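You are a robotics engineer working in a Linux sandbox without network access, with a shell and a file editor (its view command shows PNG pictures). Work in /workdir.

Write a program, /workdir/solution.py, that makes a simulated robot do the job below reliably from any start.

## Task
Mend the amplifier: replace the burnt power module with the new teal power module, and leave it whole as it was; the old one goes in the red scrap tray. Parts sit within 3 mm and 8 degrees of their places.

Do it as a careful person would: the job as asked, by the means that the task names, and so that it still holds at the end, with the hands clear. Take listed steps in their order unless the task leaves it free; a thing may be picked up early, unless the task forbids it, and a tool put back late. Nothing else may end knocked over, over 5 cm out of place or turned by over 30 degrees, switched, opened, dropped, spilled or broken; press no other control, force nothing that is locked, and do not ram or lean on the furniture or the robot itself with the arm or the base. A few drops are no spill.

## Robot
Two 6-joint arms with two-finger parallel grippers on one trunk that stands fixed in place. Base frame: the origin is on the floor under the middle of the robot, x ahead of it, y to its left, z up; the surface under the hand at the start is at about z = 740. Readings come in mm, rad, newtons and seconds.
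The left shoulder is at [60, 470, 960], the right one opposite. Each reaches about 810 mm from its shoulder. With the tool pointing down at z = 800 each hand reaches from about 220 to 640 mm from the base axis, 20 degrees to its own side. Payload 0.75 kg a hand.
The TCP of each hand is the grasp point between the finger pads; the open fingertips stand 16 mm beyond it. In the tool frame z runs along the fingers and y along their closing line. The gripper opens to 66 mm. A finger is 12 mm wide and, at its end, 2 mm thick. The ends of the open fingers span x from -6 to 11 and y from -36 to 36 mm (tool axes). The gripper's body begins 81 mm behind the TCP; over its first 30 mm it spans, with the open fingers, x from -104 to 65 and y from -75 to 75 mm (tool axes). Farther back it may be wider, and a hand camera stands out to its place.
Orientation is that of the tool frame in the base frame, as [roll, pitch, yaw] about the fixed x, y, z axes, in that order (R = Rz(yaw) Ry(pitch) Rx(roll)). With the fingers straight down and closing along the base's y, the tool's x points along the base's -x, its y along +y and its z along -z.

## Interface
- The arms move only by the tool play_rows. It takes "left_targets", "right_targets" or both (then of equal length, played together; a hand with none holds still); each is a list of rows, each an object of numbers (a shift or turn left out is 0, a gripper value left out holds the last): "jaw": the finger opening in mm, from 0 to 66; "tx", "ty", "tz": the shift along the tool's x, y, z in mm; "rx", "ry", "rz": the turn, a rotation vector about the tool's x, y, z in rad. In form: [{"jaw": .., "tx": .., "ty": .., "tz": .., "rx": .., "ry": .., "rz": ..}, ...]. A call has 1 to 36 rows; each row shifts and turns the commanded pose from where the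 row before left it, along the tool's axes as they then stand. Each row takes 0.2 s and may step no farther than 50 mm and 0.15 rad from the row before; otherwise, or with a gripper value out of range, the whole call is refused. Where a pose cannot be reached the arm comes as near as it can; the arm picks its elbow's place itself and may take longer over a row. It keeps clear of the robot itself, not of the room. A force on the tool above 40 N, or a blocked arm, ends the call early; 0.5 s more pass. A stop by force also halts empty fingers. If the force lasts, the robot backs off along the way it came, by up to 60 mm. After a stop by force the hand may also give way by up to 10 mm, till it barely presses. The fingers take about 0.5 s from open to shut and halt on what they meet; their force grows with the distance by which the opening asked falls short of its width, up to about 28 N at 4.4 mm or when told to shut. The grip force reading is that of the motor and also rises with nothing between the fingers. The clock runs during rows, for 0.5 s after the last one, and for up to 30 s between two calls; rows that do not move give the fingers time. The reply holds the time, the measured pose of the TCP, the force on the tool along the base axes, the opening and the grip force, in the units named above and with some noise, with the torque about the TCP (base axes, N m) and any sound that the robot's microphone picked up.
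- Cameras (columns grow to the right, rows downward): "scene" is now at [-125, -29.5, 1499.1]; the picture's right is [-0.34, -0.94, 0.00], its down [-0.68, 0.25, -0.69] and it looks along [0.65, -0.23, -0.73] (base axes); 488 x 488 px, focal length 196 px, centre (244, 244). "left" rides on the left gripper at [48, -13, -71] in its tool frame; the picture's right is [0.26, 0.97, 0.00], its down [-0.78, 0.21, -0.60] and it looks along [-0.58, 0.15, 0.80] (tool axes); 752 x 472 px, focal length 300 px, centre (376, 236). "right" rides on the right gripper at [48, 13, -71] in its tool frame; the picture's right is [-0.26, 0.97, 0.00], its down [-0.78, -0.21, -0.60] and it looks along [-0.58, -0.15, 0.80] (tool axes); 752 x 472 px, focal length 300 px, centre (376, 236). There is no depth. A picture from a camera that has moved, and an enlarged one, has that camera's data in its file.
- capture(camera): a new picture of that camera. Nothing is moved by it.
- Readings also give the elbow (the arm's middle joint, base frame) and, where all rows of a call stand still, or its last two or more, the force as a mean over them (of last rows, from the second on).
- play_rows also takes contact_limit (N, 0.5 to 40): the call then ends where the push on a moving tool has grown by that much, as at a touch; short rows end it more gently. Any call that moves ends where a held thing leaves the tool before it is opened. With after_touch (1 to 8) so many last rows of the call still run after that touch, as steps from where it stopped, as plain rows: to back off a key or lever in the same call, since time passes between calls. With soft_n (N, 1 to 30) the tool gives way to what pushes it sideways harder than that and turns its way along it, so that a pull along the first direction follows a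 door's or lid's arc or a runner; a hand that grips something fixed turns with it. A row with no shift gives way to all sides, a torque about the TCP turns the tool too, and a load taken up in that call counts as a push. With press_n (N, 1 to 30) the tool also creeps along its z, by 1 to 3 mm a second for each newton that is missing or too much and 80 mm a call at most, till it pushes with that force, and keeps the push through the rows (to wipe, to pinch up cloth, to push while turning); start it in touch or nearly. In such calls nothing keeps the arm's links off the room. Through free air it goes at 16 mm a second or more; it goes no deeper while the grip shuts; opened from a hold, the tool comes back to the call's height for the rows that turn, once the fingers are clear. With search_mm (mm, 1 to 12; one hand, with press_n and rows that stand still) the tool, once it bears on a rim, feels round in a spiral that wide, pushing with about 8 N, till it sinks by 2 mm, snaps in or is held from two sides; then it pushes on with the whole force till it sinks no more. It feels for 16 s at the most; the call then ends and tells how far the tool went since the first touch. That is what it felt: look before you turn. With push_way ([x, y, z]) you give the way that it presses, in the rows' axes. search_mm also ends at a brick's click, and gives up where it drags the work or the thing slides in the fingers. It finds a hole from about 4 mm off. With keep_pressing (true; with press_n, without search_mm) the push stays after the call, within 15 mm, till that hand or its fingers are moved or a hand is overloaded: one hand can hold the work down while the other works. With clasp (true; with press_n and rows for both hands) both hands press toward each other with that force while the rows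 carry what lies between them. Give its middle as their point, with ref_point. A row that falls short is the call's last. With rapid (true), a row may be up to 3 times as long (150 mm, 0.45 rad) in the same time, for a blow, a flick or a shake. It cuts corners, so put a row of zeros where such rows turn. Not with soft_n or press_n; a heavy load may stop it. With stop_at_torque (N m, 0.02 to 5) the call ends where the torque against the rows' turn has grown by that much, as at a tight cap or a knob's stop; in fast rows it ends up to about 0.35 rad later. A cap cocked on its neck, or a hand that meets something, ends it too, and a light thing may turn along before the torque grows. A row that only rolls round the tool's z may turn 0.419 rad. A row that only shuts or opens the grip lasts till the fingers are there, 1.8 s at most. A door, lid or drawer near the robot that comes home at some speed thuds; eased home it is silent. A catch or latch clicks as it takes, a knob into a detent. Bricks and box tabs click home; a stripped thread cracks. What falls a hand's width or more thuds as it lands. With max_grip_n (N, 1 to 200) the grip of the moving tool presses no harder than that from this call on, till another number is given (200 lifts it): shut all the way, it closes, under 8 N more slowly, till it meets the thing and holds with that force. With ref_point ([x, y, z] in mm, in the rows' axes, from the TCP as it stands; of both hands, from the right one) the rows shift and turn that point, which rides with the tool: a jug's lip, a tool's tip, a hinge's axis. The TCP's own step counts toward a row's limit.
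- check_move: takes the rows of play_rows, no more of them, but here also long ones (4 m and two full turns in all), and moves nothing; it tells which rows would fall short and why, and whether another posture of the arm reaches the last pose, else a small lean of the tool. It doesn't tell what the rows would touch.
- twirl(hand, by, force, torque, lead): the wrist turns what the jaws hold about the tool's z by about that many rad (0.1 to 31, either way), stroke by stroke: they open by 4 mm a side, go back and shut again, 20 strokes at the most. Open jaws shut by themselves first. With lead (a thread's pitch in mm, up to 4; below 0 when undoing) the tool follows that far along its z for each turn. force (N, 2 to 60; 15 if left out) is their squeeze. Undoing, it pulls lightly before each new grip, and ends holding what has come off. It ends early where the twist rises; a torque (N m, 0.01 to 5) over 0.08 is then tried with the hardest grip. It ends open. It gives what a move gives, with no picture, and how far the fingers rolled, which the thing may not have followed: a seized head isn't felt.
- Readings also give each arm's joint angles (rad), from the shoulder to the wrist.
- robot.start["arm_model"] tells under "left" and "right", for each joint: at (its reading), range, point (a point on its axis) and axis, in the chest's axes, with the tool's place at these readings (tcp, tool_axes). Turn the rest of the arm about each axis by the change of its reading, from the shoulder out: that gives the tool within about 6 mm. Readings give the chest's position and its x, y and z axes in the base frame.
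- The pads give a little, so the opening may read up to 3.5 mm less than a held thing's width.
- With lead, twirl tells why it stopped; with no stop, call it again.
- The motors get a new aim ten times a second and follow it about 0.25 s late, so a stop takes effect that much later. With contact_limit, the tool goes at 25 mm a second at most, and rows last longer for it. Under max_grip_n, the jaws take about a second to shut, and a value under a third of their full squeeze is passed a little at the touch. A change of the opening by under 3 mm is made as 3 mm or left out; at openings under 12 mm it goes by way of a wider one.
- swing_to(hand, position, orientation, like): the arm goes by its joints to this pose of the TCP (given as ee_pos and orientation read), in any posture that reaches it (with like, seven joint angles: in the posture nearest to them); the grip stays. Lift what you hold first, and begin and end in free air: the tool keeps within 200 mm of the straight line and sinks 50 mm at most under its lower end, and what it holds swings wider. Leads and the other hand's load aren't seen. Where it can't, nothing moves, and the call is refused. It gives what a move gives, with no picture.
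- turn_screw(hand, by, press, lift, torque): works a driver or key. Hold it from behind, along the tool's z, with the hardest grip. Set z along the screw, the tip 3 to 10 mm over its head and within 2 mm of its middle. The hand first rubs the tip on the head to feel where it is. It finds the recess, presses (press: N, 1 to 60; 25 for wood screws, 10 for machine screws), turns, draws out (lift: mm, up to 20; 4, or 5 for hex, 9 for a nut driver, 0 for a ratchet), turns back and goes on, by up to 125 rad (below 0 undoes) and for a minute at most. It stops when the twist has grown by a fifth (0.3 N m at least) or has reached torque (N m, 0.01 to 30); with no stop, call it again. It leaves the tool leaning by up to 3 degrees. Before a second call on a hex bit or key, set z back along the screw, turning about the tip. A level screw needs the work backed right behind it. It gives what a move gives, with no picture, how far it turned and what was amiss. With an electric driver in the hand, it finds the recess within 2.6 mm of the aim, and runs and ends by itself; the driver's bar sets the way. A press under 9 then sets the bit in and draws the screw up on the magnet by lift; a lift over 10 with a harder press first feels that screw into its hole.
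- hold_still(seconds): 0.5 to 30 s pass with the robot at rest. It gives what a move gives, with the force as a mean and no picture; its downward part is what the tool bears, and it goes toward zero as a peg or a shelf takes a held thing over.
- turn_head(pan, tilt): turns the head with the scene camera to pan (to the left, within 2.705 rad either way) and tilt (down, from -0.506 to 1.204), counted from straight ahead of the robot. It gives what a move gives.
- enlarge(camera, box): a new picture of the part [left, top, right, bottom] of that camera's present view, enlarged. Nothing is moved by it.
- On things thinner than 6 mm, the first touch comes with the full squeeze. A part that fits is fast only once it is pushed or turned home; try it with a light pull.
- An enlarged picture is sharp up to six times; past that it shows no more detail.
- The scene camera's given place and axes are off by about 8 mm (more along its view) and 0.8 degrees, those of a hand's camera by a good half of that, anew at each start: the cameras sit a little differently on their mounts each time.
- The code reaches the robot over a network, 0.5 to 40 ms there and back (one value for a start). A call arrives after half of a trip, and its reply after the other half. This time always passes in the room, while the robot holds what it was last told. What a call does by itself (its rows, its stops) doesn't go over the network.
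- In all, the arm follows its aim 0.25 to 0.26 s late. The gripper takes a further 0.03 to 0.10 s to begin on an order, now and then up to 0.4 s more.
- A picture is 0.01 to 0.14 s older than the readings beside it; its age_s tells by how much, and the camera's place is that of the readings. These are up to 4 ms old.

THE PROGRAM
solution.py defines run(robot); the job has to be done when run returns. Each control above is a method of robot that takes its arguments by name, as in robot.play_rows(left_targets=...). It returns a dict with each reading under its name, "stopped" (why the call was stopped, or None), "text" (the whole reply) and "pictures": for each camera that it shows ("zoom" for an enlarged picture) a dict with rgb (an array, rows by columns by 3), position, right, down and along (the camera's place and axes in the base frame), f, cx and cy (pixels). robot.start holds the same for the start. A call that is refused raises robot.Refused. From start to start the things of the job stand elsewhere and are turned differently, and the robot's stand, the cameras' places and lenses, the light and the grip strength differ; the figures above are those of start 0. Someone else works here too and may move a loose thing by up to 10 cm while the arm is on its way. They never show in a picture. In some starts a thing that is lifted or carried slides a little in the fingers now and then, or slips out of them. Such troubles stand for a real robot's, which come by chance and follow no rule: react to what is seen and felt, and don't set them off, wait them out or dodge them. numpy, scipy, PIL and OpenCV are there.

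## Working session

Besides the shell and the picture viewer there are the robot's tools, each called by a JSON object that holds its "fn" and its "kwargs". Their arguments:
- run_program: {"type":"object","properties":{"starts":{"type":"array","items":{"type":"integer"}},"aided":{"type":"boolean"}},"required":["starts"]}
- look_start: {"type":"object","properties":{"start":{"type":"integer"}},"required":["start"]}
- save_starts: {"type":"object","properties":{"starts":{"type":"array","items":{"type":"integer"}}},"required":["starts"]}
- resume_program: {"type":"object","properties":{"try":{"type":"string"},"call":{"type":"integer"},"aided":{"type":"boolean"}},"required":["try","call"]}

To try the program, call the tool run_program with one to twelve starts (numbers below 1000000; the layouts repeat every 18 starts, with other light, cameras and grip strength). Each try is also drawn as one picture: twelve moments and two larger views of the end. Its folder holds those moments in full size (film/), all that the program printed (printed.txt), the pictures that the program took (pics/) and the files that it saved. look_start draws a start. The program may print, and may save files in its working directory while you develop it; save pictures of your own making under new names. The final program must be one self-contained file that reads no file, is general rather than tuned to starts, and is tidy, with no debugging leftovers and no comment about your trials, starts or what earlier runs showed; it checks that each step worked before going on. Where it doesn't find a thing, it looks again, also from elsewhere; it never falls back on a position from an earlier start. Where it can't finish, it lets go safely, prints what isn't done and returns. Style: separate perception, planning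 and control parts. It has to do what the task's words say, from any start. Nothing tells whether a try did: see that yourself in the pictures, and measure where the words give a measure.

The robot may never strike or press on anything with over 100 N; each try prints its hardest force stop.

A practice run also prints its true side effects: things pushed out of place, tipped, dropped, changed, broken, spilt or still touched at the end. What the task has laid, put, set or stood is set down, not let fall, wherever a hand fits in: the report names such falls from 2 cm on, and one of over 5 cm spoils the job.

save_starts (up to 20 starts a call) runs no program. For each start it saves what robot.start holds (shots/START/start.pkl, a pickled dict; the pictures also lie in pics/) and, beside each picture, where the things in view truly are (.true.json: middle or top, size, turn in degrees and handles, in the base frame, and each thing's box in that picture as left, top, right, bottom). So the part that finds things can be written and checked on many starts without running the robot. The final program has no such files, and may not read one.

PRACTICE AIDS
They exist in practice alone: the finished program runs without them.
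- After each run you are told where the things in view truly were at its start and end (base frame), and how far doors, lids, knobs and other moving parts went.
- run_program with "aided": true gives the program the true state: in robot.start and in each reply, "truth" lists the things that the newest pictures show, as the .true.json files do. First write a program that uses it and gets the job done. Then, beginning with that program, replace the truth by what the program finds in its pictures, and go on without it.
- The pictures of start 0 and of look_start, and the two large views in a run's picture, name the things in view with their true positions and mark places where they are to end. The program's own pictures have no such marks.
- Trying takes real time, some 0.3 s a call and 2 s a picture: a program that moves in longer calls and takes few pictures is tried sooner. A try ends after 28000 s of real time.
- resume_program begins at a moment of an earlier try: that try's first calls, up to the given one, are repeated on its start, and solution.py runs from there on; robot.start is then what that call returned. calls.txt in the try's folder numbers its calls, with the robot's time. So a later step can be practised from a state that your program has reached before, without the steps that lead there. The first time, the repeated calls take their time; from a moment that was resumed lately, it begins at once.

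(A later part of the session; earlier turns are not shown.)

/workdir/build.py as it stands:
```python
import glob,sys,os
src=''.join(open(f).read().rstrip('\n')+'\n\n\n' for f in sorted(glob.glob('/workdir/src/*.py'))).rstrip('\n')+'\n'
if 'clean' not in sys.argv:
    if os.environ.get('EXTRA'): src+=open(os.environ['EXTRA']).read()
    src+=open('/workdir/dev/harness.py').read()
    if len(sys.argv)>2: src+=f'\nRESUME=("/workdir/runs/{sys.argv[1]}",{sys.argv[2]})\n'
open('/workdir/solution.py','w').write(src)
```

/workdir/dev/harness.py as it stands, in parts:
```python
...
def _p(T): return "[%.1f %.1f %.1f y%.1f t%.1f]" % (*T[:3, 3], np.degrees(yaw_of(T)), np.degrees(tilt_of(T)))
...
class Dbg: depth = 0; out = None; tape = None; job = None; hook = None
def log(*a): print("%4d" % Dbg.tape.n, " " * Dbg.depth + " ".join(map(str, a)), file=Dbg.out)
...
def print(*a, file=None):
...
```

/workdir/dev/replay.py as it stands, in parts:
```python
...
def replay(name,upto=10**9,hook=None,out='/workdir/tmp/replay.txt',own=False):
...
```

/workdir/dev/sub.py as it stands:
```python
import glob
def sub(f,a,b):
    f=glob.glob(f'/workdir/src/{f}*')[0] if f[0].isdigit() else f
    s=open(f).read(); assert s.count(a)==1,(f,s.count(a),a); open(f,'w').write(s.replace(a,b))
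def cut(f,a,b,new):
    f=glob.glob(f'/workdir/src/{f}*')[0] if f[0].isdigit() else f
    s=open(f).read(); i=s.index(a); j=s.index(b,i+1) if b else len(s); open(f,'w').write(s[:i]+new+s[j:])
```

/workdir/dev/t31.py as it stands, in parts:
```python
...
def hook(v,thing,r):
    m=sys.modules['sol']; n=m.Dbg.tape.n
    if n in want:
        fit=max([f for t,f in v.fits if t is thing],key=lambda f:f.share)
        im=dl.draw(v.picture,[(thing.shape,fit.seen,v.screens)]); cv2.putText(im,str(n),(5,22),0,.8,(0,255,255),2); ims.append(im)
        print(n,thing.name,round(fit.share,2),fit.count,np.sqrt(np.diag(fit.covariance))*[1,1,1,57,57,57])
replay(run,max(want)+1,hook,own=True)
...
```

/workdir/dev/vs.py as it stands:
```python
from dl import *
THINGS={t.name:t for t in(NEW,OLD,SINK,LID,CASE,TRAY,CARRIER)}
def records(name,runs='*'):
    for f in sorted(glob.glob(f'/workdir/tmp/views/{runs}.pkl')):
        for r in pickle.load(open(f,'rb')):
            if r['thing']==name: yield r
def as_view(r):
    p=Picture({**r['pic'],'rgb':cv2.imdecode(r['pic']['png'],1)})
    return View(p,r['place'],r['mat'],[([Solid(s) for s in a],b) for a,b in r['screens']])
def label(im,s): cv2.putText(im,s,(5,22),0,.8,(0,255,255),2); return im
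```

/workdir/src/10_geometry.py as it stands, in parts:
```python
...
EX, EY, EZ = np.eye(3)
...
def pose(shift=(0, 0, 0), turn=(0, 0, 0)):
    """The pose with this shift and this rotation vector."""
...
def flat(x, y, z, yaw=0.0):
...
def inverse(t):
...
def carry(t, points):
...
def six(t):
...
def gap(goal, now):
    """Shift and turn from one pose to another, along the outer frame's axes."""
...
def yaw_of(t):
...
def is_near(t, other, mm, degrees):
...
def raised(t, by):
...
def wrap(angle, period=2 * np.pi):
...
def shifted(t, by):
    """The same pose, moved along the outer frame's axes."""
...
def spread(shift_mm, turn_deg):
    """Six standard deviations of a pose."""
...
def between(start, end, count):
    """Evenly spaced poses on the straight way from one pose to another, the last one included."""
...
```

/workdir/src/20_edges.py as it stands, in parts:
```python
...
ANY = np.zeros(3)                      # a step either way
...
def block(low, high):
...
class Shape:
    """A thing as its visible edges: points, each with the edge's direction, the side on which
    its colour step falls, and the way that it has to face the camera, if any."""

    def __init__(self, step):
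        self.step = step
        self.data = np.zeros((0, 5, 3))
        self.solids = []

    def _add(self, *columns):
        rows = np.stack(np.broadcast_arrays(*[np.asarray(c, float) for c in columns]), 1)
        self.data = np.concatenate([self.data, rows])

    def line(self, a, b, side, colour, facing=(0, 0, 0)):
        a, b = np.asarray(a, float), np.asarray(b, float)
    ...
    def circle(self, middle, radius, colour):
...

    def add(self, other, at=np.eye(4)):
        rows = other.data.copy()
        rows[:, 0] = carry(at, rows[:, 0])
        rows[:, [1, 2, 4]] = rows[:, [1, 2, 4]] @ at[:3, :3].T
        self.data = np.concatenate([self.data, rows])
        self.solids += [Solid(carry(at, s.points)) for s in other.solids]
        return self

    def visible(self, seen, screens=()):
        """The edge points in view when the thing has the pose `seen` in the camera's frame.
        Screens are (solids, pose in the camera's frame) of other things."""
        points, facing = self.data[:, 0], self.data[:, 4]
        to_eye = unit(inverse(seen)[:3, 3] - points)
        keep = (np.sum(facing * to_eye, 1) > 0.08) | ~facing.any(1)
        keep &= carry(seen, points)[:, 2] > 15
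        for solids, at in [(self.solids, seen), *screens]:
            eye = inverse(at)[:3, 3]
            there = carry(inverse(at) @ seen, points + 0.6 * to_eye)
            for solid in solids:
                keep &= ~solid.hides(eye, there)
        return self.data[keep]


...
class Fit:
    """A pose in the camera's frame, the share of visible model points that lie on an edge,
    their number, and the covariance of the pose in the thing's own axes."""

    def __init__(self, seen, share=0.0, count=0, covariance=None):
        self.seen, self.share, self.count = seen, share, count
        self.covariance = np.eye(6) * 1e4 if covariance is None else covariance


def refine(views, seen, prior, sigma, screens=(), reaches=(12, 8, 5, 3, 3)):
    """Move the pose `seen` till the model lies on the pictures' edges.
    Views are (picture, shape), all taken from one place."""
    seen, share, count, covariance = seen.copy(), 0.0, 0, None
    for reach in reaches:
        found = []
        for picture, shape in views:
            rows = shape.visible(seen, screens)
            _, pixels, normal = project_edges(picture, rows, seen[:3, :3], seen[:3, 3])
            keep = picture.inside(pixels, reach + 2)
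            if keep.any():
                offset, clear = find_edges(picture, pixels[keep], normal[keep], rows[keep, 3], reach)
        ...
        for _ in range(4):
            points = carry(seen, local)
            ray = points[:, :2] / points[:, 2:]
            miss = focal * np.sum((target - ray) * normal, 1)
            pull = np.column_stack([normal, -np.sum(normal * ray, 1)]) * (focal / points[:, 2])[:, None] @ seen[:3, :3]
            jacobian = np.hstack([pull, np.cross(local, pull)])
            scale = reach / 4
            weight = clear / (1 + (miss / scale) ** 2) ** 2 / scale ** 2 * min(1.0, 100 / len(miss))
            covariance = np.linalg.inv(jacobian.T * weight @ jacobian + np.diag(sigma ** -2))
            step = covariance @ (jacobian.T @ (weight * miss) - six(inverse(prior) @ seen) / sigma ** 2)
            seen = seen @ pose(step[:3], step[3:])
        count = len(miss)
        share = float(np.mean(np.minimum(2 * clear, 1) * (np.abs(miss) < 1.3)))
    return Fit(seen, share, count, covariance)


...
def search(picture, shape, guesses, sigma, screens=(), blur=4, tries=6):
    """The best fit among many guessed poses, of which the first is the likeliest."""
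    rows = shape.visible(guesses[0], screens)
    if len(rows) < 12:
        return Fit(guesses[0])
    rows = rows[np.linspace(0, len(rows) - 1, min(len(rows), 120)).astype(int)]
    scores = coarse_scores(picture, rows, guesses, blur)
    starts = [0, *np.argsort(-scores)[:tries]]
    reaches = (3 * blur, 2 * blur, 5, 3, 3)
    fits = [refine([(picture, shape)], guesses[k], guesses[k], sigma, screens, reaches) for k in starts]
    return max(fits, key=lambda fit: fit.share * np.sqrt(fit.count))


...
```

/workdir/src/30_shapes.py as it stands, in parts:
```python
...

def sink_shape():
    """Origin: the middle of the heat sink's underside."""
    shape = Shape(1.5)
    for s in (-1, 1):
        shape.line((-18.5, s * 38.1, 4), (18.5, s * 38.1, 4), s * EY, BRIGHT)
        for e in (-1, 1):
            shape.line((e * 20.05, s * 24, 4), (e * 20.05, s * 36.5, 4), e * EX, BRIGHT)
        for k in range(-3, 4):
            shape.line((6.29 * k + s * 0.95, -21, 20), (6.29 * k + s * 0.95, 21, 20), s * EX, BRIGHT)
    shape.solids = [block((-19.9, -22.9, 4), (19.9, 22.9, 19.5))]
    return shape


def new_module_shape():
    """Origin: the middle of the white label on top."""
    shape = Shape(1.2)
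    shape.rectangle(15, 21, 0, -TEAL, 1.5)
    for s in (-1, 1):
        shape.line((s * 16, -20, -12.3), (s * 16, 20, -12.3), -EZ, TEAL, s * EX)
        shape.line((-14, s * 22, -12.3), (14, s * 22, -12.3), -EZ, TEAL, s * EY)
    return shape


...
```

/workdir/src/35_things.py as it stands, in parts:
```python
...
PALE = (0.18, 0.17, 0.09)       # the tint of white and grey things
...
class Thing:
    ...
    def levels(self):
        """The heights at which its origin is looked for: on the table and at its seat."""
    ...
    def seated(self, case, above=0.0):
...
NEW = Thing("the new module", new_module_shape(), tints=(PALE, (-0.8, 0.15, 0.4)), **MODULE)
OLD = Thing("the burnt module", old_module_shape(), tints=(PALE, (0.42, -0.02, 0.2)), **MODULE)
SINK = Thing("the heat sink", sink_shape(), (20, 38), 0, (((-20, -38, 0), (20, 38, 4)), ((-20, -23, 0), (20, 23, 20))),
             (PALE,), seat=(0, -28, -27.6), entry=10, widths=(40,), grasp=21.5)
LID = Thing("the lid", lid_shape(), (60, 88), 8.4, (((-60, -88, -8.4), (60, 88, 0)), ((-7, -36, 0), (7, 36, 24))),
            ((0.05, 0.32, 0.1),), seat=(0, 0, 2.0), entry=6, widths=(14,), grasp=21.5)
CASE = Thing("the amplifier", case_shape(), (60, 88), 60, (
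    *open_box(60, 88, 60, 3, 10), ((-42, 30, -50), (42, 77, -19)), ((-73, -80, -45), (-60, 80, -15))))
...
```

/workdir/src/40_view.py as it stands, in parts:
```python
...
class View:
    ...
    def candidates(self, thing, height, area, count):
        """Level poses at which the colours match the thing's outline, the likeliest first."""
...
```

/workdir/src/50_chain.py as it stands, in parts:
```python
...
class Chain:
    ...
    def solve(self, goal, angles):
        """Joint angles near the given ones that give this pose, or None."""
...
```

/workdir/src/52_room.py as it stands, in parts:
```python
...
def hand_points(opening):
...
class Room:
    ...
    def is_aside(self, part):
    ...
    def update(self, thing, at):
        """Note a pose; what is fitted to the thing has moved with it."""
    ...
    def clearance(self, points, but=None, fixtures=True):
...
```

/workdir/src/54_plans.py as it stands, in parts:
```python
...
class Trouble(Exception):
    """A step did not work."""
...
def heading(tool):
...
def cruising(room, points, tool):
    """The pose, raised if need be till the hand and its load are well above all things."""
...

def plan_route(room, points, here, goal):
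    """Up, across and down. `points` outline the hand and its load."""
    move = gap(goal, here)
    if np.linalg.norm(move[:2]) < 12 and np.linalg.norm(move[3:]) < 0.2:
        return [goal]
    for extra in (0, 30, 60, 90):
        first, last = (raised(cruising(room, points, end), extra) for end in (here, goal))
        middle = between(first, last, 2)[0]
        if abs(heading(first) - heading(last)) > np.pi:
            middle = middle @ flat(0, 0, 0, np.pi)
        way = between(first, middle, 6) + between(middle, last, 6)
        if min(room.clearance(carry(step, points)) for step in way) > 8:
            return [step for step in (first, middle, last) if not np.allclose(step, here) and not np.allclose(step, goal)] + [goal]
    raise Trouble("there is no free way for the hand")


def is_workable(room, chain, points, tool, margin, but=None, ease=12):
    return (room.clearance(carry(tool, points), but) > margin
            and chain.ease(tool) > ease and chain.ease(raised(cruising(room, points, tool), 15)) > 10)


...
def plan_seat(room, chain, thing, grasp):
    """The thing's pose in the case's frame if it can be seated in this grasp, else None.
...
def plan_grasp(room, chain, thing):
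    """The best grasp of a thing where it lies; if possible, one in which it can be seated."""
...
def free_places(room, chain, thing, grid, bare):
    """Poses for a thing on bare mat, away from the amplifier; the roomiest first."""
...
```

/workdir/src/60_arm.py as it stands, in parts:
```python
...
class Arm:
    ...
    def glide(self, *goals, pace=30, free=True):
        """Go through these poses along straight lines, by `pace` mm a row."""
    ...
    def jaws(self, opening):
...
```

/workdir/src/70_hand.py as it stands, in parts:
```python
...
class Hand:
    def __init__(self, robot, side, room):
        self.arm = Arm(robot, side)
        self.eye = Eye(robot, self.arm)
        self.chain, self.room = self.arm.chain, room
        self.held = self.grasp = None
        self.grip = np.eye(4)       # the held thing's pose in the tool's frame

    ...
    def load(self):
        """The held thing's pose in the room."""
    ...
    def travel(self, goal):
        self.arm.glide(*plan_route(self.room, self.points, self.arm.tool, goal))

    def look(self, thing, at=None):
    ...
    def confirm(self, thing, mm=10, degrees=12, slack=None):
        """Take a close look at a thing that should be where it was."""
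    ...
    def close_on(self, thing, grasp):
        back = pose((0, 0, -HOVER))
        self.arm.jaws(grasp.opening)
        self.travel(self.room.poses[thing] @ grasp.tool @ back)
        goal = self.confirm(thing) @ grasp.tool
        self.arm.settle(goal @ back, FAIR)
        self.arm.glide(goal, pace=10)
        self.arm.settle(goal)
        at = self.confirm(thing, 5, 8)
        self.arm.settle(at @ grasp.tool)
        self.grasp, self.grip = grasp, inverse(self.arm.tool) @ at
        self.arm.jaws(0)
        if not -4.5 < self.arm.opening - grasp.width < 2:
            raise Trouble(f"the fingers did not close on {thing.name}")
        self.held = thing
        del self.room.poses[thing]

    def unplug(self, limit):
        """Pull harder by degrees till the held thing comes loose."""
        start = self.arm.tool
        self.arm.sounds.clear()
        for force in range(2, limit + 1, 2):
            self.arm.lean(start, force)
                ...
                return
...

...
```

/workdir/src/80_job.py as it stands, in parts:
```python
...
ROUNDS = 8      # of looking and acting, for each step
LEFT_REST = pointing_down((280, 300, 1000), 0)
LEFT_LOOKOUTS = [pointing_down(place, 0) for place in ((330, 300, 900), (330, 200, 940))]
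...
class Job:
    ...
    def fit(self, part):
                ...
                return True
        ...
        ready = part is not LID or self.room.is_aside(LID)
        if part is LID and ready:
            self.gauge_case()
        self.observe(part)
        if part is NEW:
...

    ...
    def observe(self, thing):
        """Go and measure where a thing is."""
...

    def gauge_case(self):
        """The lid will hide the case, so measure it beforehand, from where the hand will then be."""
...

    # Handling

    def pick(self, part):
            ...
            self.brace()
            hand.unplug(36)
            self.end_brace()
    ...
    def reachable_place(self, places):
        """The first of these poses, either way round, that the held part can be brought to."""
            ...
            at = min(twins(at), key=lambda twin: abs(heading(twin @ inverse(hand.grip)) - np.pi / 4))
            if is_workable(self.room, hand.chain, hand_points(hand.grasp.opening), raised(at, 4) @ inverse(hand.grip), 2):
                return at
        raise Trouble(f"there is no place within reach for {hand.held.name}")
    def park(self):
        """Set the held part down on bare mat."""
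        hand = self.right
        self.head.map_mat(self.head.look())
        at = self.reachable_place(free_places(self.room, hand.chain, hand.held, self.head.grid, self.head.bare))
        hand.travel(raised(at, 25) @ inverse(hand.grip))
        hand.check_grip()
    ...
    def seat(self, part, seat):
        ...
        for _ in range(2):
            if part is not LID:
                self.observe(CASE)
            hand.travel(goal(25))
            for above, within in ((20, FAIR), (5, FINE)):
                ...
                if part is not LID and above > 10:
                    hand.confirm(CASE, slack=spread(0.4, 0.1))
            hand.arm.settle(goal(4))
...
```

```bash
cd /workdir && cat > tmp/ed.py <<'E'
from sub import *
cut('30','def sink_shape','def new_module_shape','''def sink_shape():
    """Origin: the middle of the heat sink's underside. It mirrors what is round it."""
    shape = Shape(1.0, echoes=(6.3 * EX, -6.3 * EX))
    for s in (-1, 1):
        shape.line((-18.5, s * 38.1, 4), (18.5, s * 38.1, 4), s * EY, ANY)
        for e in (-1, 1):
            shape.line((e * 20.05, s * 24, 4), (e * 20.05, s * 36.5, 4), e * EX, ANY)
        shape.circle((0, s * 31.1, 4), 2.7, ANY)
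        shape.line((s * 19.85, -21, 20), (s * 19.85, 21, 20), s * EX, ANY, -s * EX)
    shape.step = 7
    for s, k in itertools.product((-1, 1), range(-3, 4)):
        shape.line((6.29 * k + s * 0.95, -21, 20), (6.29 * k + s * 0.95, 21, 20), s * EX, ANY)
    shape.solids = [block((-19.9, -22.9, 4), (19.9, 22.9, 19.5))]
    return shape


''')
sub('20','''    its colour step falls, and the way that it has to face the camera, if any."""

    def __init__(self, step):
        self.step = step''','''    its colour step falls, and the way that it has to face the camera, if any.
    Echoes are shifts after which many of the edges match again."""

    def __init__(self, step, echoes=()):
        self.step, self.echoes = step, echoes''')
sub('20','''    return max(fits, key=lambda fit: fit.share * np.sqrt(fit.count))
''','''    best = max(fits, key=Fit.merit)
    for echo in shape.echoes * 3:
        guess = best.seen @ pose(echo)
        best = max(best, refine([(picture, shape)], guess, guess, sigma, screens, (5, 3, 3)), key=Fit.merit)
    return best
''')
sub('20','''        self.covariance = np.eye(6) * 1e4 if covariance is None else covariance
''','''
    def merit(self):
        return self.share * np.sqrt(self.count)
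''')
sub('20','''    """A pose in the camera's frame, the share of visible model points that lie on an edge,
    their number, and the covariance of the pose in the thing's own axes."""

    def __init__(self, seen, share=0.0, count=0, covariance=None):''','''    """A pose in the camera's frame, the share of visible model points that lie on an edge, and their number."""

    def __init__(self, seen, share=0.0, count=0):''')
sub('20','seen, share, count, covariance = seen.copy(), 0.0, 0, None','share, count = 0.0, 0')
sub('20','''            covariance = np.linalg.inv(jacobian.T * weight @ jacobian + np.diag(sigma ** -2))
            step = covariance @ (jacobian.T @ (weight * miss) - six(inverse(prior) @ seen) / sigma ** 2)
''','''            step = np.linalg.solve(jacobian.T * weight @ jacobian + np.diag(sigma ** -2),
                                   jacobian.T @ (weight * miss) - six(inverse(prior) @ seen) / sigma ** 2)
''')
sub('20','return Fit(seen, share, count, covariance)','return Fit(seen, share, count)')
cut('20','    def add(self, other','    def visible','')
E
PYTHONPATH=$PYTHONPATH:dev python3 tmp/ed.py; sed -i 's/,np.sqrt(np.diag(fit.covariance))\*\[1,1,1,57,57,57\]//' dev/t31.py
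cat > dev/t37.py <<'E'
from vs import *
R=[r for r in records(SINK.name) if r['share']>0.7 and not r['held'] and r['pic']['f']<320]
res=[]
for r in R:
    v=as_view(r); at=r['pose']; row=[at[2,3]>760]
    for tn in((PALE,),((0.18,0.17,0.16),),((0.18,0.17,0.2),),()):
        th=dataclasses.replace(SINK,tints=tn); h=th.levels[int(at[2,3]>760)]
        c=list(v.candidates(th,h+10,(at[:2,3]-140,at[:2,3]+140),5))
        d=[np.linalg.norm((x-at)[:2,3])+abs(np.degrees(wrap(yaw_of(x)-yaw_of(at),np.pi)))/3 for x in c]
        row.append(min(d+[99]))
    res.append(row)
res=np.array(res)
for k in(0,1): print(k,(res[:,0]==k).sum(),np.percentile(res[res[:,0]==k,1:],[50,80,95,100],axis=0).T)
E
PYTHONPATH=$PYTHONPATH:dev:. python3 dev/t37.py
```

```text
0 49 [[ 4.78 99.   99.   99.  ]
 [ 3.08  7.16 99.   99.  ]
 [ 3.01  4.86  7.61 16.9 ]
 [ 6.12 50.2  52.72 85.62]]
1 1 [[ 1.03  1.03  1.03  1.03]
 [ 1.03  1.03  1.03  1.03]
 [ 1.03  1.03  1.03  1.03]
 [56.79 56.79 56.79 56.79]]
```

```bash
cd /workdir && cat > dev/t38.py <<'E'
import sys,numpy as np
from replay import replay
m=replay('026_start45',72,own=True); globals().update({k:v for k,v in vars(m).items() if not k.startswith('__')})
job=Dbg.job; room=job.room; h=job.right
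at,box=room.fixtures[-1]; print(m._p(at),box, carry(at,[[0,0,0],[0,box[1][1],0]]))
pts=h.points; here=h.arm.tool
for e in(0,30,60,90): print(e,room.clearance(carry(raised(cruising(room,pts,here),e),pts)))
pl=job.reachable_place(free_places(room,h.chain,h.held,job.head.grid,job.head.bare)); print(m._p(pl))
goal=raised(pl,25)@inverse(h.grip)
for extra in(0,30):
    first,last=(raised(cruising(room,pts,end),extra) for end in(here,goal)); print([round(room.clearance(carry(s,pts))) for s in between(first,last,12)])
print({k.name:m._p(v) for k,v in room.poses.items()})
E
PYTHONPATH=$PYTHONPATH:dev:. python3 dev/t38.py
```

```text
take off the heat sink: there is no free way for the hand
replay: stopTraceback (most recent call last):
  File "/workdir/dev/t38.py", line 5, in <module>
    at,box=room.fixtures[-1]; print(m._p(at),box, carry(at,[[0,0,0],[0,box[1][1],0]]))
                              ~~~~~^^^^^^^^^^^^^^^^^^^^^^^^^^^^^^^^^^^^^^^^^^^^^^^^^^^
  File "sol", line 1673, in print
TypeError: unhashable type: 'numpy.ndarray'
```

```bash
cd /workdir && sed -i "s/if not k.startswith('__')/if not k.startswith('__') and k!='print'/" dev/t38.py; PYTHONPATH=$PYTHONPATH:dev:. python3 dev/t38.py
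```

```text
take off the heat sink: there is no free way for the hand
replay: stop
[451.1 -145.8 740.0 y-16.5 t18.0] ((0, -10, 0), (100, np.float64(380.2026046290717), 290)) [[ 451.1 -145.8  740.0]
 [ 559.1  218.7  740.0]]
0 28.807816658104183
30 55.32439679563923
60 84.21215744175973
90 113.67755293456189
[560.0 -320.0 740.0 y0.0 t0.0]
[22, 22, 22, 13, -1, -16, -7, -2, -18, -17, -1, 15]
[52, 52, 45, 23, 5, -6, -7, 1, -9, -16, -1, 15]
{'the amplifier': '[343.6 -27.9 800.3 y0.4 t0.0]', 'the burnt module': '[343.8 -55.9 772.9 y0.4 t0.0]', 'the scrap tray': '[412.8 -298.3 766.0 y1.2 t0.0]', 'the new module': '[301.7 -343.2 760.3 y-28.9 t0.0]', 'the carrier': '[273.7 -242.4 752.0 y0.1 t0.0]', 'the lid': '[441.0 -469.7 748.4 y-90.2 t0.0]'}
```

```bash
cd /workdir && cat > tmp/ed.py <<'E'
from sub import *
sub('35','''             (PALE,), seat=(0, -28, -27.6)''','''             ((*PALE[:2], 0.2),), seat=(0, -28, -27.6)''')
cut('54','def plan_route','def is_workable','''def plan_route(room, points, here, goal):
    """Up, across and down, if need be with a bend towards the robot; None if there is no free way.
    `points` outline the hand and its load."""
    move = gap(goal, here)
    if np.linalg.norm(move[:2]) < 12 and np.linalg.norm(move[3:]) < 0.2:
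        return [goal]
    for extra, bend in sorted(itertools.product((0, 30, 60, 90), (0, 50, 100, 150)), key=sum):
        first, last = (raised(cruising(room, points, end), extra) for end in (here, goal))
        middle = shifted(between(first, last, 2)[0], -bend * EX)
        if abs(heading(first) - heading(last)) > np.pi:
            middle = middle @ flat(0, 0, 0, np.pi)
        clear = [room.clearance(carry(step, points)) for step in [first] + between(first, middle, 6) + between(middle, last, 6)]
        if min(clear) > max(0, min(12, clear[0] - 1, clear[-1] - 1)):
            return [step for step in (first, middle, last) if not np.allclose(step, here) and not np.allclose(step, goal)] + [goal]
    return None


''')
sub('70','''        self.arm.glide(*plan_route(self.room, self.points, self.arm.tool, goal))
''','''        route = plan_route(self.room, self.points, self.arm.tool, goal)
        if route is None:
            raise Trouble("there is no free way for the hand")
        self.arm.glide(*route)

    def can_bring(self, at):
        """Whether the held thing can be set down in this pose."""
        tool = at @ inverse(self.grip)
        return (is_workable(self.room, self.chain, hand_points(self.grasp.opening), raised(tool, 4), 2)
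                and plan_route(self.room, self.points, self.arm.tool, raised(tool, 25)) is not None)
''')
sub('70','''        self.held = self.grasp = None
''','''        self.held = self.grasp = self.origin = None     # the held thing, how it is held and where it was taken
''')
sub('70','''        self.held = thing
        del self.room.poses[thing]''','''        self.held, self.origin = thing, self.room.poses.pop(thing)''')
sub('70','for force in range(2, limit + 1, 2):','for force in range(3, limit + 1, 3):')
sub('80','hand.unplug(36)','hand.unplug(48)')
sub('80','''            if is_workable(self.room, hand.chain, hand_points(hand.grasp.opening), raised(at, 4) @ inverse(hand.grip), 2):
''','''            if hand.can_bring(at):
''')
sub('80','''        """Set the held part down on bare mat."""''','''        """Set the held part down on bare mat, or else where it was taken."""''')
sub('80','''        at = self.reachable_place(free_places(self.room, hand.chain, hand.held, self.head.grid, self.head.bare))
''','''        places = free_places(self.room, hand.chain, hand.held, self.head.grid, self.head.bare)
        at = self.reachable_place(itertools.chain(itertools.islice(places, 300), [hand.origin]))
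''')
sub('80','''        if part is LID and ready:
            self.gauge_case()
''','''        if ready:
            self.gauge_case(part)
''')
cut('80','    def gauge_case','    # Handling','''    def gauge_case(self, part):
        """A part in the hand hides much of the case, so measure that beforehand; for the lid,
        which hides it all, from where the hand will then be."""
        hand, case = self.right, self.observe(CASE)
        if part is LID:
            grasp = plan_grasp(self.room, hand.chain, LID)
            seat = plan_seat(self.room, hand.chain, LID, grasp)
            if seat is not None:
                hand.travel(raised(case @ seat @ grasp.tool, 12))
                hand.confirm(CASE, slack=UNMOVED)

''')
sub('80','''            if part is not LID:
                self.observe(CASE)
            hand.travel(goal(25))''','''            hand.travel(goal(25))''')
sub('80','slack=spread(0.4, 0.1)','slack=UNMOVED')
sub('80','''LEFT_REST =''','''UNMOVED = spread(0.4, 0.1)      # how far the case may seem to be from where it was just measured
LEFT_REST =''')
E
PYTHONPATH=$PYTHONPATH:dev python3 tmp/ed.py
cat > dev/x2.py <<'E'
# dev only: open the fingers once in mid-air, to practise the recovery
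import os
_DROPS = {}
_lift = Hand.lift
def _drop_lift(self, start):
    key = (self.held.name, self.room.is_aside.__self__.poses and bool(is_near(self.origin, self.held.seated(self.room.poses[CASE]), 8, 10)))
    seed = int(abs(self.arm.robot.start["left_ee_pos"][0] * 10))
    which = [(SINK.name, True), (OLD.name, True), (NEW.name, False), (SINK.name, False), (LID.name, True), (NEW.name, False)][seed % 6]
    if key == which and key not in _DROPS:
        _DROPS[key] = 1
        rng = np.random.default_rng(seed)
        self.arm.glide(raised(start, 25), pace=10)
        self.arm.glide(shifted(start, (*rng.uniform(-8, 8, 2), rng.uniform(35, 55))) @ pose(turn=(0, rng.uniform(-.12, .12), 0)), pace=10)
        self.arm.jaws(self.grasp.width + 6); self.arm.jaws(self.grasp.width + 6); self.arm.glide(raised(self.arm.tool, 25)); self.arm.jaws(0)
        log("DROP", key); print("DROP", key)
        raise Trouble("dropped")
    return _lift(self, start)
Hand.lift = _drop_lift
E
EXTRA=dev/x2.py python3 build.py
```

```text
(no output)
```

{"fn": "run_program", "kwargs": {"starts": [45,38,48,49,50,51,52,53,54,55], "aided": true}}

```text
start 45: the program ran to its end; ended at 321 s after 269 calls; force stops 0; side effects: amp burnt is still touched; amp burnt does not stay where it was left; picture: runs/027_start45/film.png
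truly, at the start (base frame, mm): teal power module middle [314.0, -347.0, 750.0], turned 61.0 degrees; amplifier lid middle [355.0, -30.0, 810.0], turned -90.0 degrees; red scrap tray top [425.0, -300.0, 744.0], turned -90.0 degrees; red scrap tray middle [425.0, -300.0, 753.0], turned -90.0 degrees; module carrier middle [285.0, -245.0, 746.0], turned -90.0 degrees; amplifier middle [349.0, -30.0, 770.0], turned -90.0 degrees; leaflet middle [611.0, 26.0, 873.0], turned -106.0 degrees
truly, at the end (base frame, mm): teal power module middle [341.0, -299.0, 750.0], turned -123.0 degrees; heat sink middle [589.0, -335.0, 750.0], turned -90.0 degrees; amplifier lid middle [448.0, -473.0, 756.0], turned 180.0 degrees; burnt power module middle [598.0, -556.0, 779.0], turned 90.0 degrees; red scrap tray top [426.0, -300.0, 744.0], turned -90.0 degrees; red scrap tray middle [426.0, -300.0, 753.0], turned -90.0 degrees; amplifier middle [350.0, -30.0, 770.0], turned -89.0 degrees; module carrier middle [285.0, -245.0, 746.0], turned -90.0 degrees
DROP ('the new module', False)
fit the new module: dropped
fit the new module: the new module is no longer seen where it was
fit the new module: the new module is not seen in the fingers
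draw the hands back: the new module is not seen in the fingers
Not done: fit the new module; refit the heat sink; refit the lid

start 38: the program ran to its end; ended at 363 s after 305 calls; force stops 0; side effects: none; picture: runs/027_start38/film.png
truly, at the start (base frame, mm): teal power module middle [420.0, -188.0, 750.0], turned -107.0 degrees; amplifier lid middle [405.0, -30.0, 810.0], turned -90.0 degrees; red scrap tray top [475.0, -300.0, 744.0], turned -90.0 degrees; red scrap tray middle [475.0, -300.0, 753.0], turned -90.0 degrees; amplifier middle [399.0, -30.0, 770.0], turned -90.0 degrees; module carrier middle [335.0, -245.0, 746.0], turned -90.0 degrees; leaflet middle [655.0, -100.0, 873.0], turned -91.0 degrees
truly, at the end (base frame, mm): heat sink middle [406.0, -58.0, 782.0], turned -89.0 degrees; amplifier lid middle [406.0, -30.0, 810.0], turned -89.0 degrees; burnt power module middle [476.0, -297.0, 754.0], turned 90.0 degrees; red scrap tray top [475.0, -300.0, 744.0], turned -90.0 degrees; module carrier middle [335.0, -245.0, 746.0], turned -90.0 degrees; red scrap tray middle [475.0, -300.0, 753.0], turned -90.0 degrees; amplifier middle [400.0, -30.0, 770.0], turned -89.0 degrees
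DROP ('the heat sink', False)
refit the heat sink: dropped
The amplifier is mended.

start 48: the program ran to its end; ended at 335 s after 294 calls; force stops 0; side effects: none; picture: runs/027_start48/film.png
truly, at the start (base frame, mm): teal power module middle [289.0, -129.0, 750.0], turned 25.0 degrees; amplifier lid middle [405.0, -30.0, 810.0], turned -90.0 degrees; red scrap tray top [475.0, -300.0, 744.0], turned -90.0 degrees; amplifier middle [399.0, -30.0, 770.0], turned -90.0 degrees; red scrap tray middle [475.0, -300.0, 753.0], turned -90.0 degrees; module carrier middle [335.0, -245.0, 746.0], turned -90.0 degrees; leaflet middle [651.0, -81.0, 873.0], turned -93.0 degrees
truly, at the end (base frame, mm): teal power module middle [407.0, -59.0, 762.0], turned 91.0 degrees; heat sink middle [407.0, -58.0, 782.0], turned -89.0 degrees; amplifier lid middle [406.0, -30.0, 810.0], turned -89.0 degrees; burnt power module middle [481.0, -294.0, 754.0], turned 90.0 degrees; red scrap tray top [477.0, -299.0, 744.0], turned -90.0 degrees; module carrier middle [335.0, -245.0, 746.0], turned -90.0 degrees; red scrap tray middle [477.0, -299.0, 753.0], turned -90.0 degrees; amplifier middle [400.0, -30.0, 770.0], turned -89.0 degrees
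DROP ('the lid', True)
take off the lid: dropped
The amplifier is mended.

start 49: the program ran to its end; ended at 461 s after 404 calls; force stops 0; side effects: none; picture: runs/027_start49/film.png
truly, at the start (base frame, mm): teal power module middle [397.0, -172.0, 752.0], turned 54.0 degrees; amplifier lid middle [455.0, -30.0, 810.0], turned -90.0 degrees; red scrap tray top [525.0, -300.0, 744.0], turned -90.0 degrees; module carrier middle [362.0, -219.0, 746.0], turned -88.0 degrees; red scrap tray middle [525.0, -300.0, 753.0], turned -90.0 degrees; amplifier middle [449.0, -30.0, 770.0], turned -90.0 degrees
truly, at the end (base frame, mm): teal power module middle [457.0, -58.0, 762.0], turned 91.0 degrees; heat sink middle [457.0, -58.0, 782.0], turned -89.0 degrees; amplifier lid middle [457.0, -30.0, 810.0], turned -89.0 degrees; burnt power module middle [526.0, -295.0, 754.0], turned 90.0 degrees; red scrap tray top [525.0, -300.0, 744.0], turned -90.0 degrees; module carrier middle [360.0, -221.0, 746.0], turned -87.0 degrees; red scrap tray middle [525.0, -300.0, 753.0], turned -90.0 degrees; amplifier middle [451.0, -30.0, 770.0], turned -89.0 degrees
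DROP ('the lid', True)
take off the lid: dropped
refit the lid: stopped in row 7 (right hand): the held thing left the tool; the commanded pose is now the measured one
refit the lid: stopped in row 9 (right hand): the held thing left the tool; the commanded pose is now the measured one
The amplifier is mended.

start 50: the program ran to its end; ended at 138 s after 119 calls; force stops 0; side effects: none; picture: runs/027_start50/film.png
truly, at the start (base frame, mm): teal power module middle [296.0, -160.0, 750.0], turned -111.0 degrees; amplifier lid middle [405.0, -30.0, 810.0], turned -90.0 degrees; red scrap tray top [475.0, -300.0, 744.0], turned -90.0 degrees; amplifier middle [399.0, -30.0, 770.0], turned -90.0 degrees; leaflet middle [647.0, 89.0, 873.0], turned -77.0 degrees; module carrier middle [335.0, -245.0, 746.0], turned -90.0 degrees; red scrap tray middle [475.0, -300.0, 753.0], turned -90.0 degrees
truly, at the end (base frame, mm): teal power module middle [296.0, -160.0, 750.0], turned -111.0 degrees; heat sink middle [452.0, -59.0, 770.0], turned -91.0 degrees; amplifier lid middle [379.0, -489.0, 756.0], turned 179.0 degrees; burnt power module middle [405.0, -58.0, 762.0], turned -90.0 degrees; red scrap tray top [475.0, -300.0, 744.0], turned -90.0 degrees; module carrier middle [335.0, -245.0, 746.0], turned -90.0 degrees; red scrap tray middle [475.0, -300.0, 753.0], turned -90.0 degrees; amplifier middle [399.0, -30.0, 770.0], turned -90.0 degrees
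DROP ('the heat sink', True)
take off the heat sink: dropped
take off the heat sink: the fingers cannot get at the heat sink
take off the heat sink: the heat sink is no longer seen where it was
Not done: take off the heat sink; put the burnt module in the scrap tray; fit the new module; refit the heat sink; refit the lid

start 51: the program ran to its end; ended at 278 s after 217 calls; force stops 1, the hardest at 48 N; side effects: none; picture: runs/027_start51/film.png
truly, at the start (base frame, mm): teal power module middle [414.0, -169.0, 750.0], turned 96.0 degrees; amplifier lid middle [455.0, -30.0, 810.0], turned -90.0 degrees; red scrap tray top [525.0, -300.0, 744.0], turned -90.0 degrees; amplifier middle [449.0, -30.0, 770.0], turned -90.0 degrees; red scrap tray middle [525.0, -300.0, 753.0], turned -90.0 degrees; module carrier middle [385.0, -245.0, 746.0], turned -90.0 degrees; leaflet middle [664.0, 14.0, 873.0], turned -82.0 degrees
truly, at the end (base frame, mm): teal power module middle [414.0, -169.0, 750.0], turned 96.0 degrees; heat sink middle [419.0, -60.0, 770.0], turned -90.0 degrees; amplifier lid middle [436.0, -491.0, 756.0], turned 179.0 degrees; burnt power module middle [453.0, -58.0, 763.0], turned -90.0 degrees; red scrap tray top [525.0, -300.0, 744.0], turned -90.0 degrees; module carrier middle [385.0, -245.0, 746.0], turned -90.0 degrees; red scrap tray middle [525.0, -300.0, 753.0], turned -90.0 degrees; amplifier middle [448.0, -30.0, 770.0], turned -90.0 degrees; leaflet middle [664.0, 14.0, 873.0], turned -82.0 degrees
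DROP ('the heat sink', True)
take off the heat sink: dropped
take off the heat sink: the fingers cannot get at the heat sink
put the burnt module in the scrap tray: the burnt module is not seen in the fingers
draw the hands back: the burnt module is not seen in the fingers
Not done: put the burnt module in the scrap tray; fit the new module; refit the heat sink; refit the lid

start 52: the program ran to its end; ended at 521 s after 334 calls; force stops 0; side effects: none; picture: runs/027_start52/film.png
truly, at the start (base frame, mm): teal power module middle [456.0, -140.0, 750.0], turned -131.0 degrees; amplifier lid middle [355.0, -30.0, 810.0], turned -90.0 degrees; red scrap tray top [425.0, -300.0, 744.0], turned -90.0 degrees; red scrap tray middle [425.0, -300.0, 753.0], turned -90.0 degrees; amplifier middle [349.0, -30.0, 770.0], turned -90.0 degrees; module carrier middle [285.0, -245.0, 746.0], turned -90.0 degrees; leaflet middle [665.0, -119.0, 873.0], turned -102.0 degrees
truly, at the end (base frame, mm): teal power module middle [427.0, -294.0, 754.0], turned 91.0 degrees; heat sink middle [308.0, -362.0, 750.0], turned -89.0 degrees; amplifier lid middle [439.0, -477.0, 756.0], turned -179.0 degrees; burnt power module middle [324.0, -69.0, 766.0], turned 110.0 degrees; red scrap tray top [425.0, -300.0, 744.0], turned -90.0 degrees; red scrap tray middle [425.0, -300.0, 753.0], turned -90.0 degrees; module carrier middle [285.0, -245.0, 746.0], turned -90.0 degrees; amplifier middle [351.0, -30.0, 770.0], turned -89.0 degrees
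DROP ('the burnt module', True)
put the burnt module in the scrap tray: dropped
fit the new module: the new module is not found
fit the new module: the new module is no longer seen where it was
fit the new module: the fingers cannot get at the new module
Not done: fit the new module; refit the heat sink; refit the lid

start 53: the program ran to its end; ended at 597 s after 507 calls; force stops 0; side effects: none; picture: runs/027_start53/film.png
truly, at the start (base frame, mm): teal power module middle [328.0, -133.0, 750.0], turned 131.0 degrees; amplifier lid middle [455.0, -30.0, 810.0], turned -90.0 degrees; red scrap tray top [494.0, -211.0, 744.0], turned 170.0 degrees; module carrier middle [385.0, -245.0, 746.0], turned -90.0 degrees; red scrap tray middle [494.0, -211.0, 753.0], turned 170.0 degrees; amplifier middle [449.0, -30.0, 770.0], turned -90.0 degrees
truly, at the end (base frame, mm): teal power module middle [456.0, -58.0, 762.0], turned 90.0 degrees; heat sink middle [456.0, -58.0, 782.0], turned -90.0 degrees; amplifier lid middle [423.0, -393.0, 756.0], turned 179.0 degrees; burnt power module middle [495.0, -205.0, 754.0], turned -10.0 degrees; red scrap tray top [494.0, -211.0, 744.0], turned 170.0 degrees; module carrier middle [385.0, -245.0, 746.0], turned -90.0 degrees; red scrap tray middle [494.0, -211.0, 753.0], turned 170.0 degrees; amplifier middle [449.0, -30.0, 770.0], turned -90.0 degrees
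DROP ('the lid', True)
take off the lid: dropped
Not done: refit the lid

start 54: the program ran to its end; ended at 319 s after 253 calls; force stops 0; side effects: amp module on the floor; picture: runs/027_start54/film.png
truly, at the start (base frame, mm): teal power module middle [320.0, -119.0, 750.0], turned 3.0 degrees; amplifier lid middle [455.0, -30.0, 810.0], turned -90.0 degrees; red scrap tray top [525.0, -300.0, 744.0], turned -90.0 degrees; module carrier middle [385.0, -245.0, 746.0], turned -90.0 degrees; red scrap tray middle [525.0, -300.0, 753.0], turned -90.0 degrees; amplifier middle [449.0, -30.0, 770.0], turned -90.0 degrees
truly, at the end (base frame, mm): teal power module middle [146.0, -381.0, 10.0], turned -28.0 degrees; heat sink middle [382.0, -364.0, 750.0], turned 180.0 degrees; amplifier lid middle [445.0, -506.0, 756.0], turned 179.0 degrees; burnt power module middle [529.0, -297.0, 754.0], turned 90.0 degrees; red scrap tray top [525.0, -300.0, 744.0], turned -90.0 degrees; module carrier middle [385.0, -245.0, 746.0], turned -90.0 degrees; red scrap tray middle [525.0, -300.0, 753.0], turned -90.0 degrees; amplifier middle [450.0, -30.0, 770.0], turned -90.0 degrees
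DROP ('the new module', False)
fit the new module: dropped
fit the new module: the new module is no longer seen where it was
fit the new module: the fingers cannot get at the new module
Not done: fit the new module; refit the heat sink; refit the lid

start 55: the program ran to its end; ended at 436 s after 278 calls; force stops 0; side effects: none; picture: runs/027_start55/film.png
truly, at the start (base frame, mm): teal power module middle [531.0, -175.0, 750.0], turned 20.0 degrees; amplifier lid middle [455.0, -30.0, 810.0], turned -90.0 degrees; red scrap tray top [525.0, -300.0, 744.0], turned -90.0 degrees; module carrier middle [385.0, -245.0, 746.0], turned -90.0 degrees; red scrap tray middle [525.0, -300.0, 753.0], turned -90.0 degrees; amplifier middle [449.0, -30.0, 770.0], turned -90.0 degrees
truly, at the end (base frame, mm): teal power module middle [592.0, -151.0, 750.0], turned -160.0 degrees; heat sink middle [519.0, -469.0, 750.0], turned -90.0 degrees; amplifier lid middle [379.0, -479.0, 756.0], turned -90.0 degrees; burnt power module middle [529.0, -296.0, 754.0], turned 90.0 degrees; red scrap tray top [525.0, -300.0, 744.0], turned -90.0 degrees; module carrier middle [385.0, -245.0, 746.0], turned -90.0 degrees; red scrap tray middle [525.0, -300.0, 753.0], turned -90.0 degrees; amplifier middle [450.0, -29.0, 770.0], turned -90.0 degrees
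DROP ('the new module', False)
fit the new module: dropped
fit the new module: the fingers cannot get at the new module
fit the new module: the new module is not found
Not done: fit the new module; refit the heat sink; refit the lid
```

```bash
cd /workdir; ls; ls runs | tail -30; wc -l src/*; cat build.py
```

```text
__pycache__
build.py
dev
mont.py
pics
runs
shots
solution.py
src
start0
tmp
024_start1
024_start13
024_start16
024_start17
024_start3
024_start8
024_start9
025_start16
026_start36
026_start37
026_start38
026_start39
026_start40
026_start41
026_start42
026_start43
026_start44
026_start45
026_start46
026_start47
027_start38
027_start45
027_start48
027_start49
027_start50
027_start51
027_start52
027_start53
027_start54
027_start55
   14 src/00_head.py
  104 src/10_geometry.py
  237 src/20_edges.py
  106 src/30_shapes.py
   58 src/35_things.py
  149 src/40_view.py
   87 src/45_cameras.py
   51 src/50_chain.py
   69 src/52_room.py
  120 src/54_plans.py
  153 src/60_arm.py
  161 src/70_hand.py
  295 src/80_job.py
 1604 total
import glob,sys,os
src=''.join(open(f).read().rstrip('\n')+'\n\n\n' for f in sorted(glob.glob('/workdir/src/*.py'))).rstrip('\n')+'\n'
if 'clean' not in sys.argv:
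    if os.environ.get('EXTRA'): src+=open(os.environ['EXTRA']).read()
    src+=open('/workdir/dev/harness.py').read()
    if len(sys.argv)>2: src+=f'\nRESUME=("/workdir/runs/{sys.argv[1]}",{sys.argv[2]})\n'
open('/workdir/solution.py','w').write(src)
```

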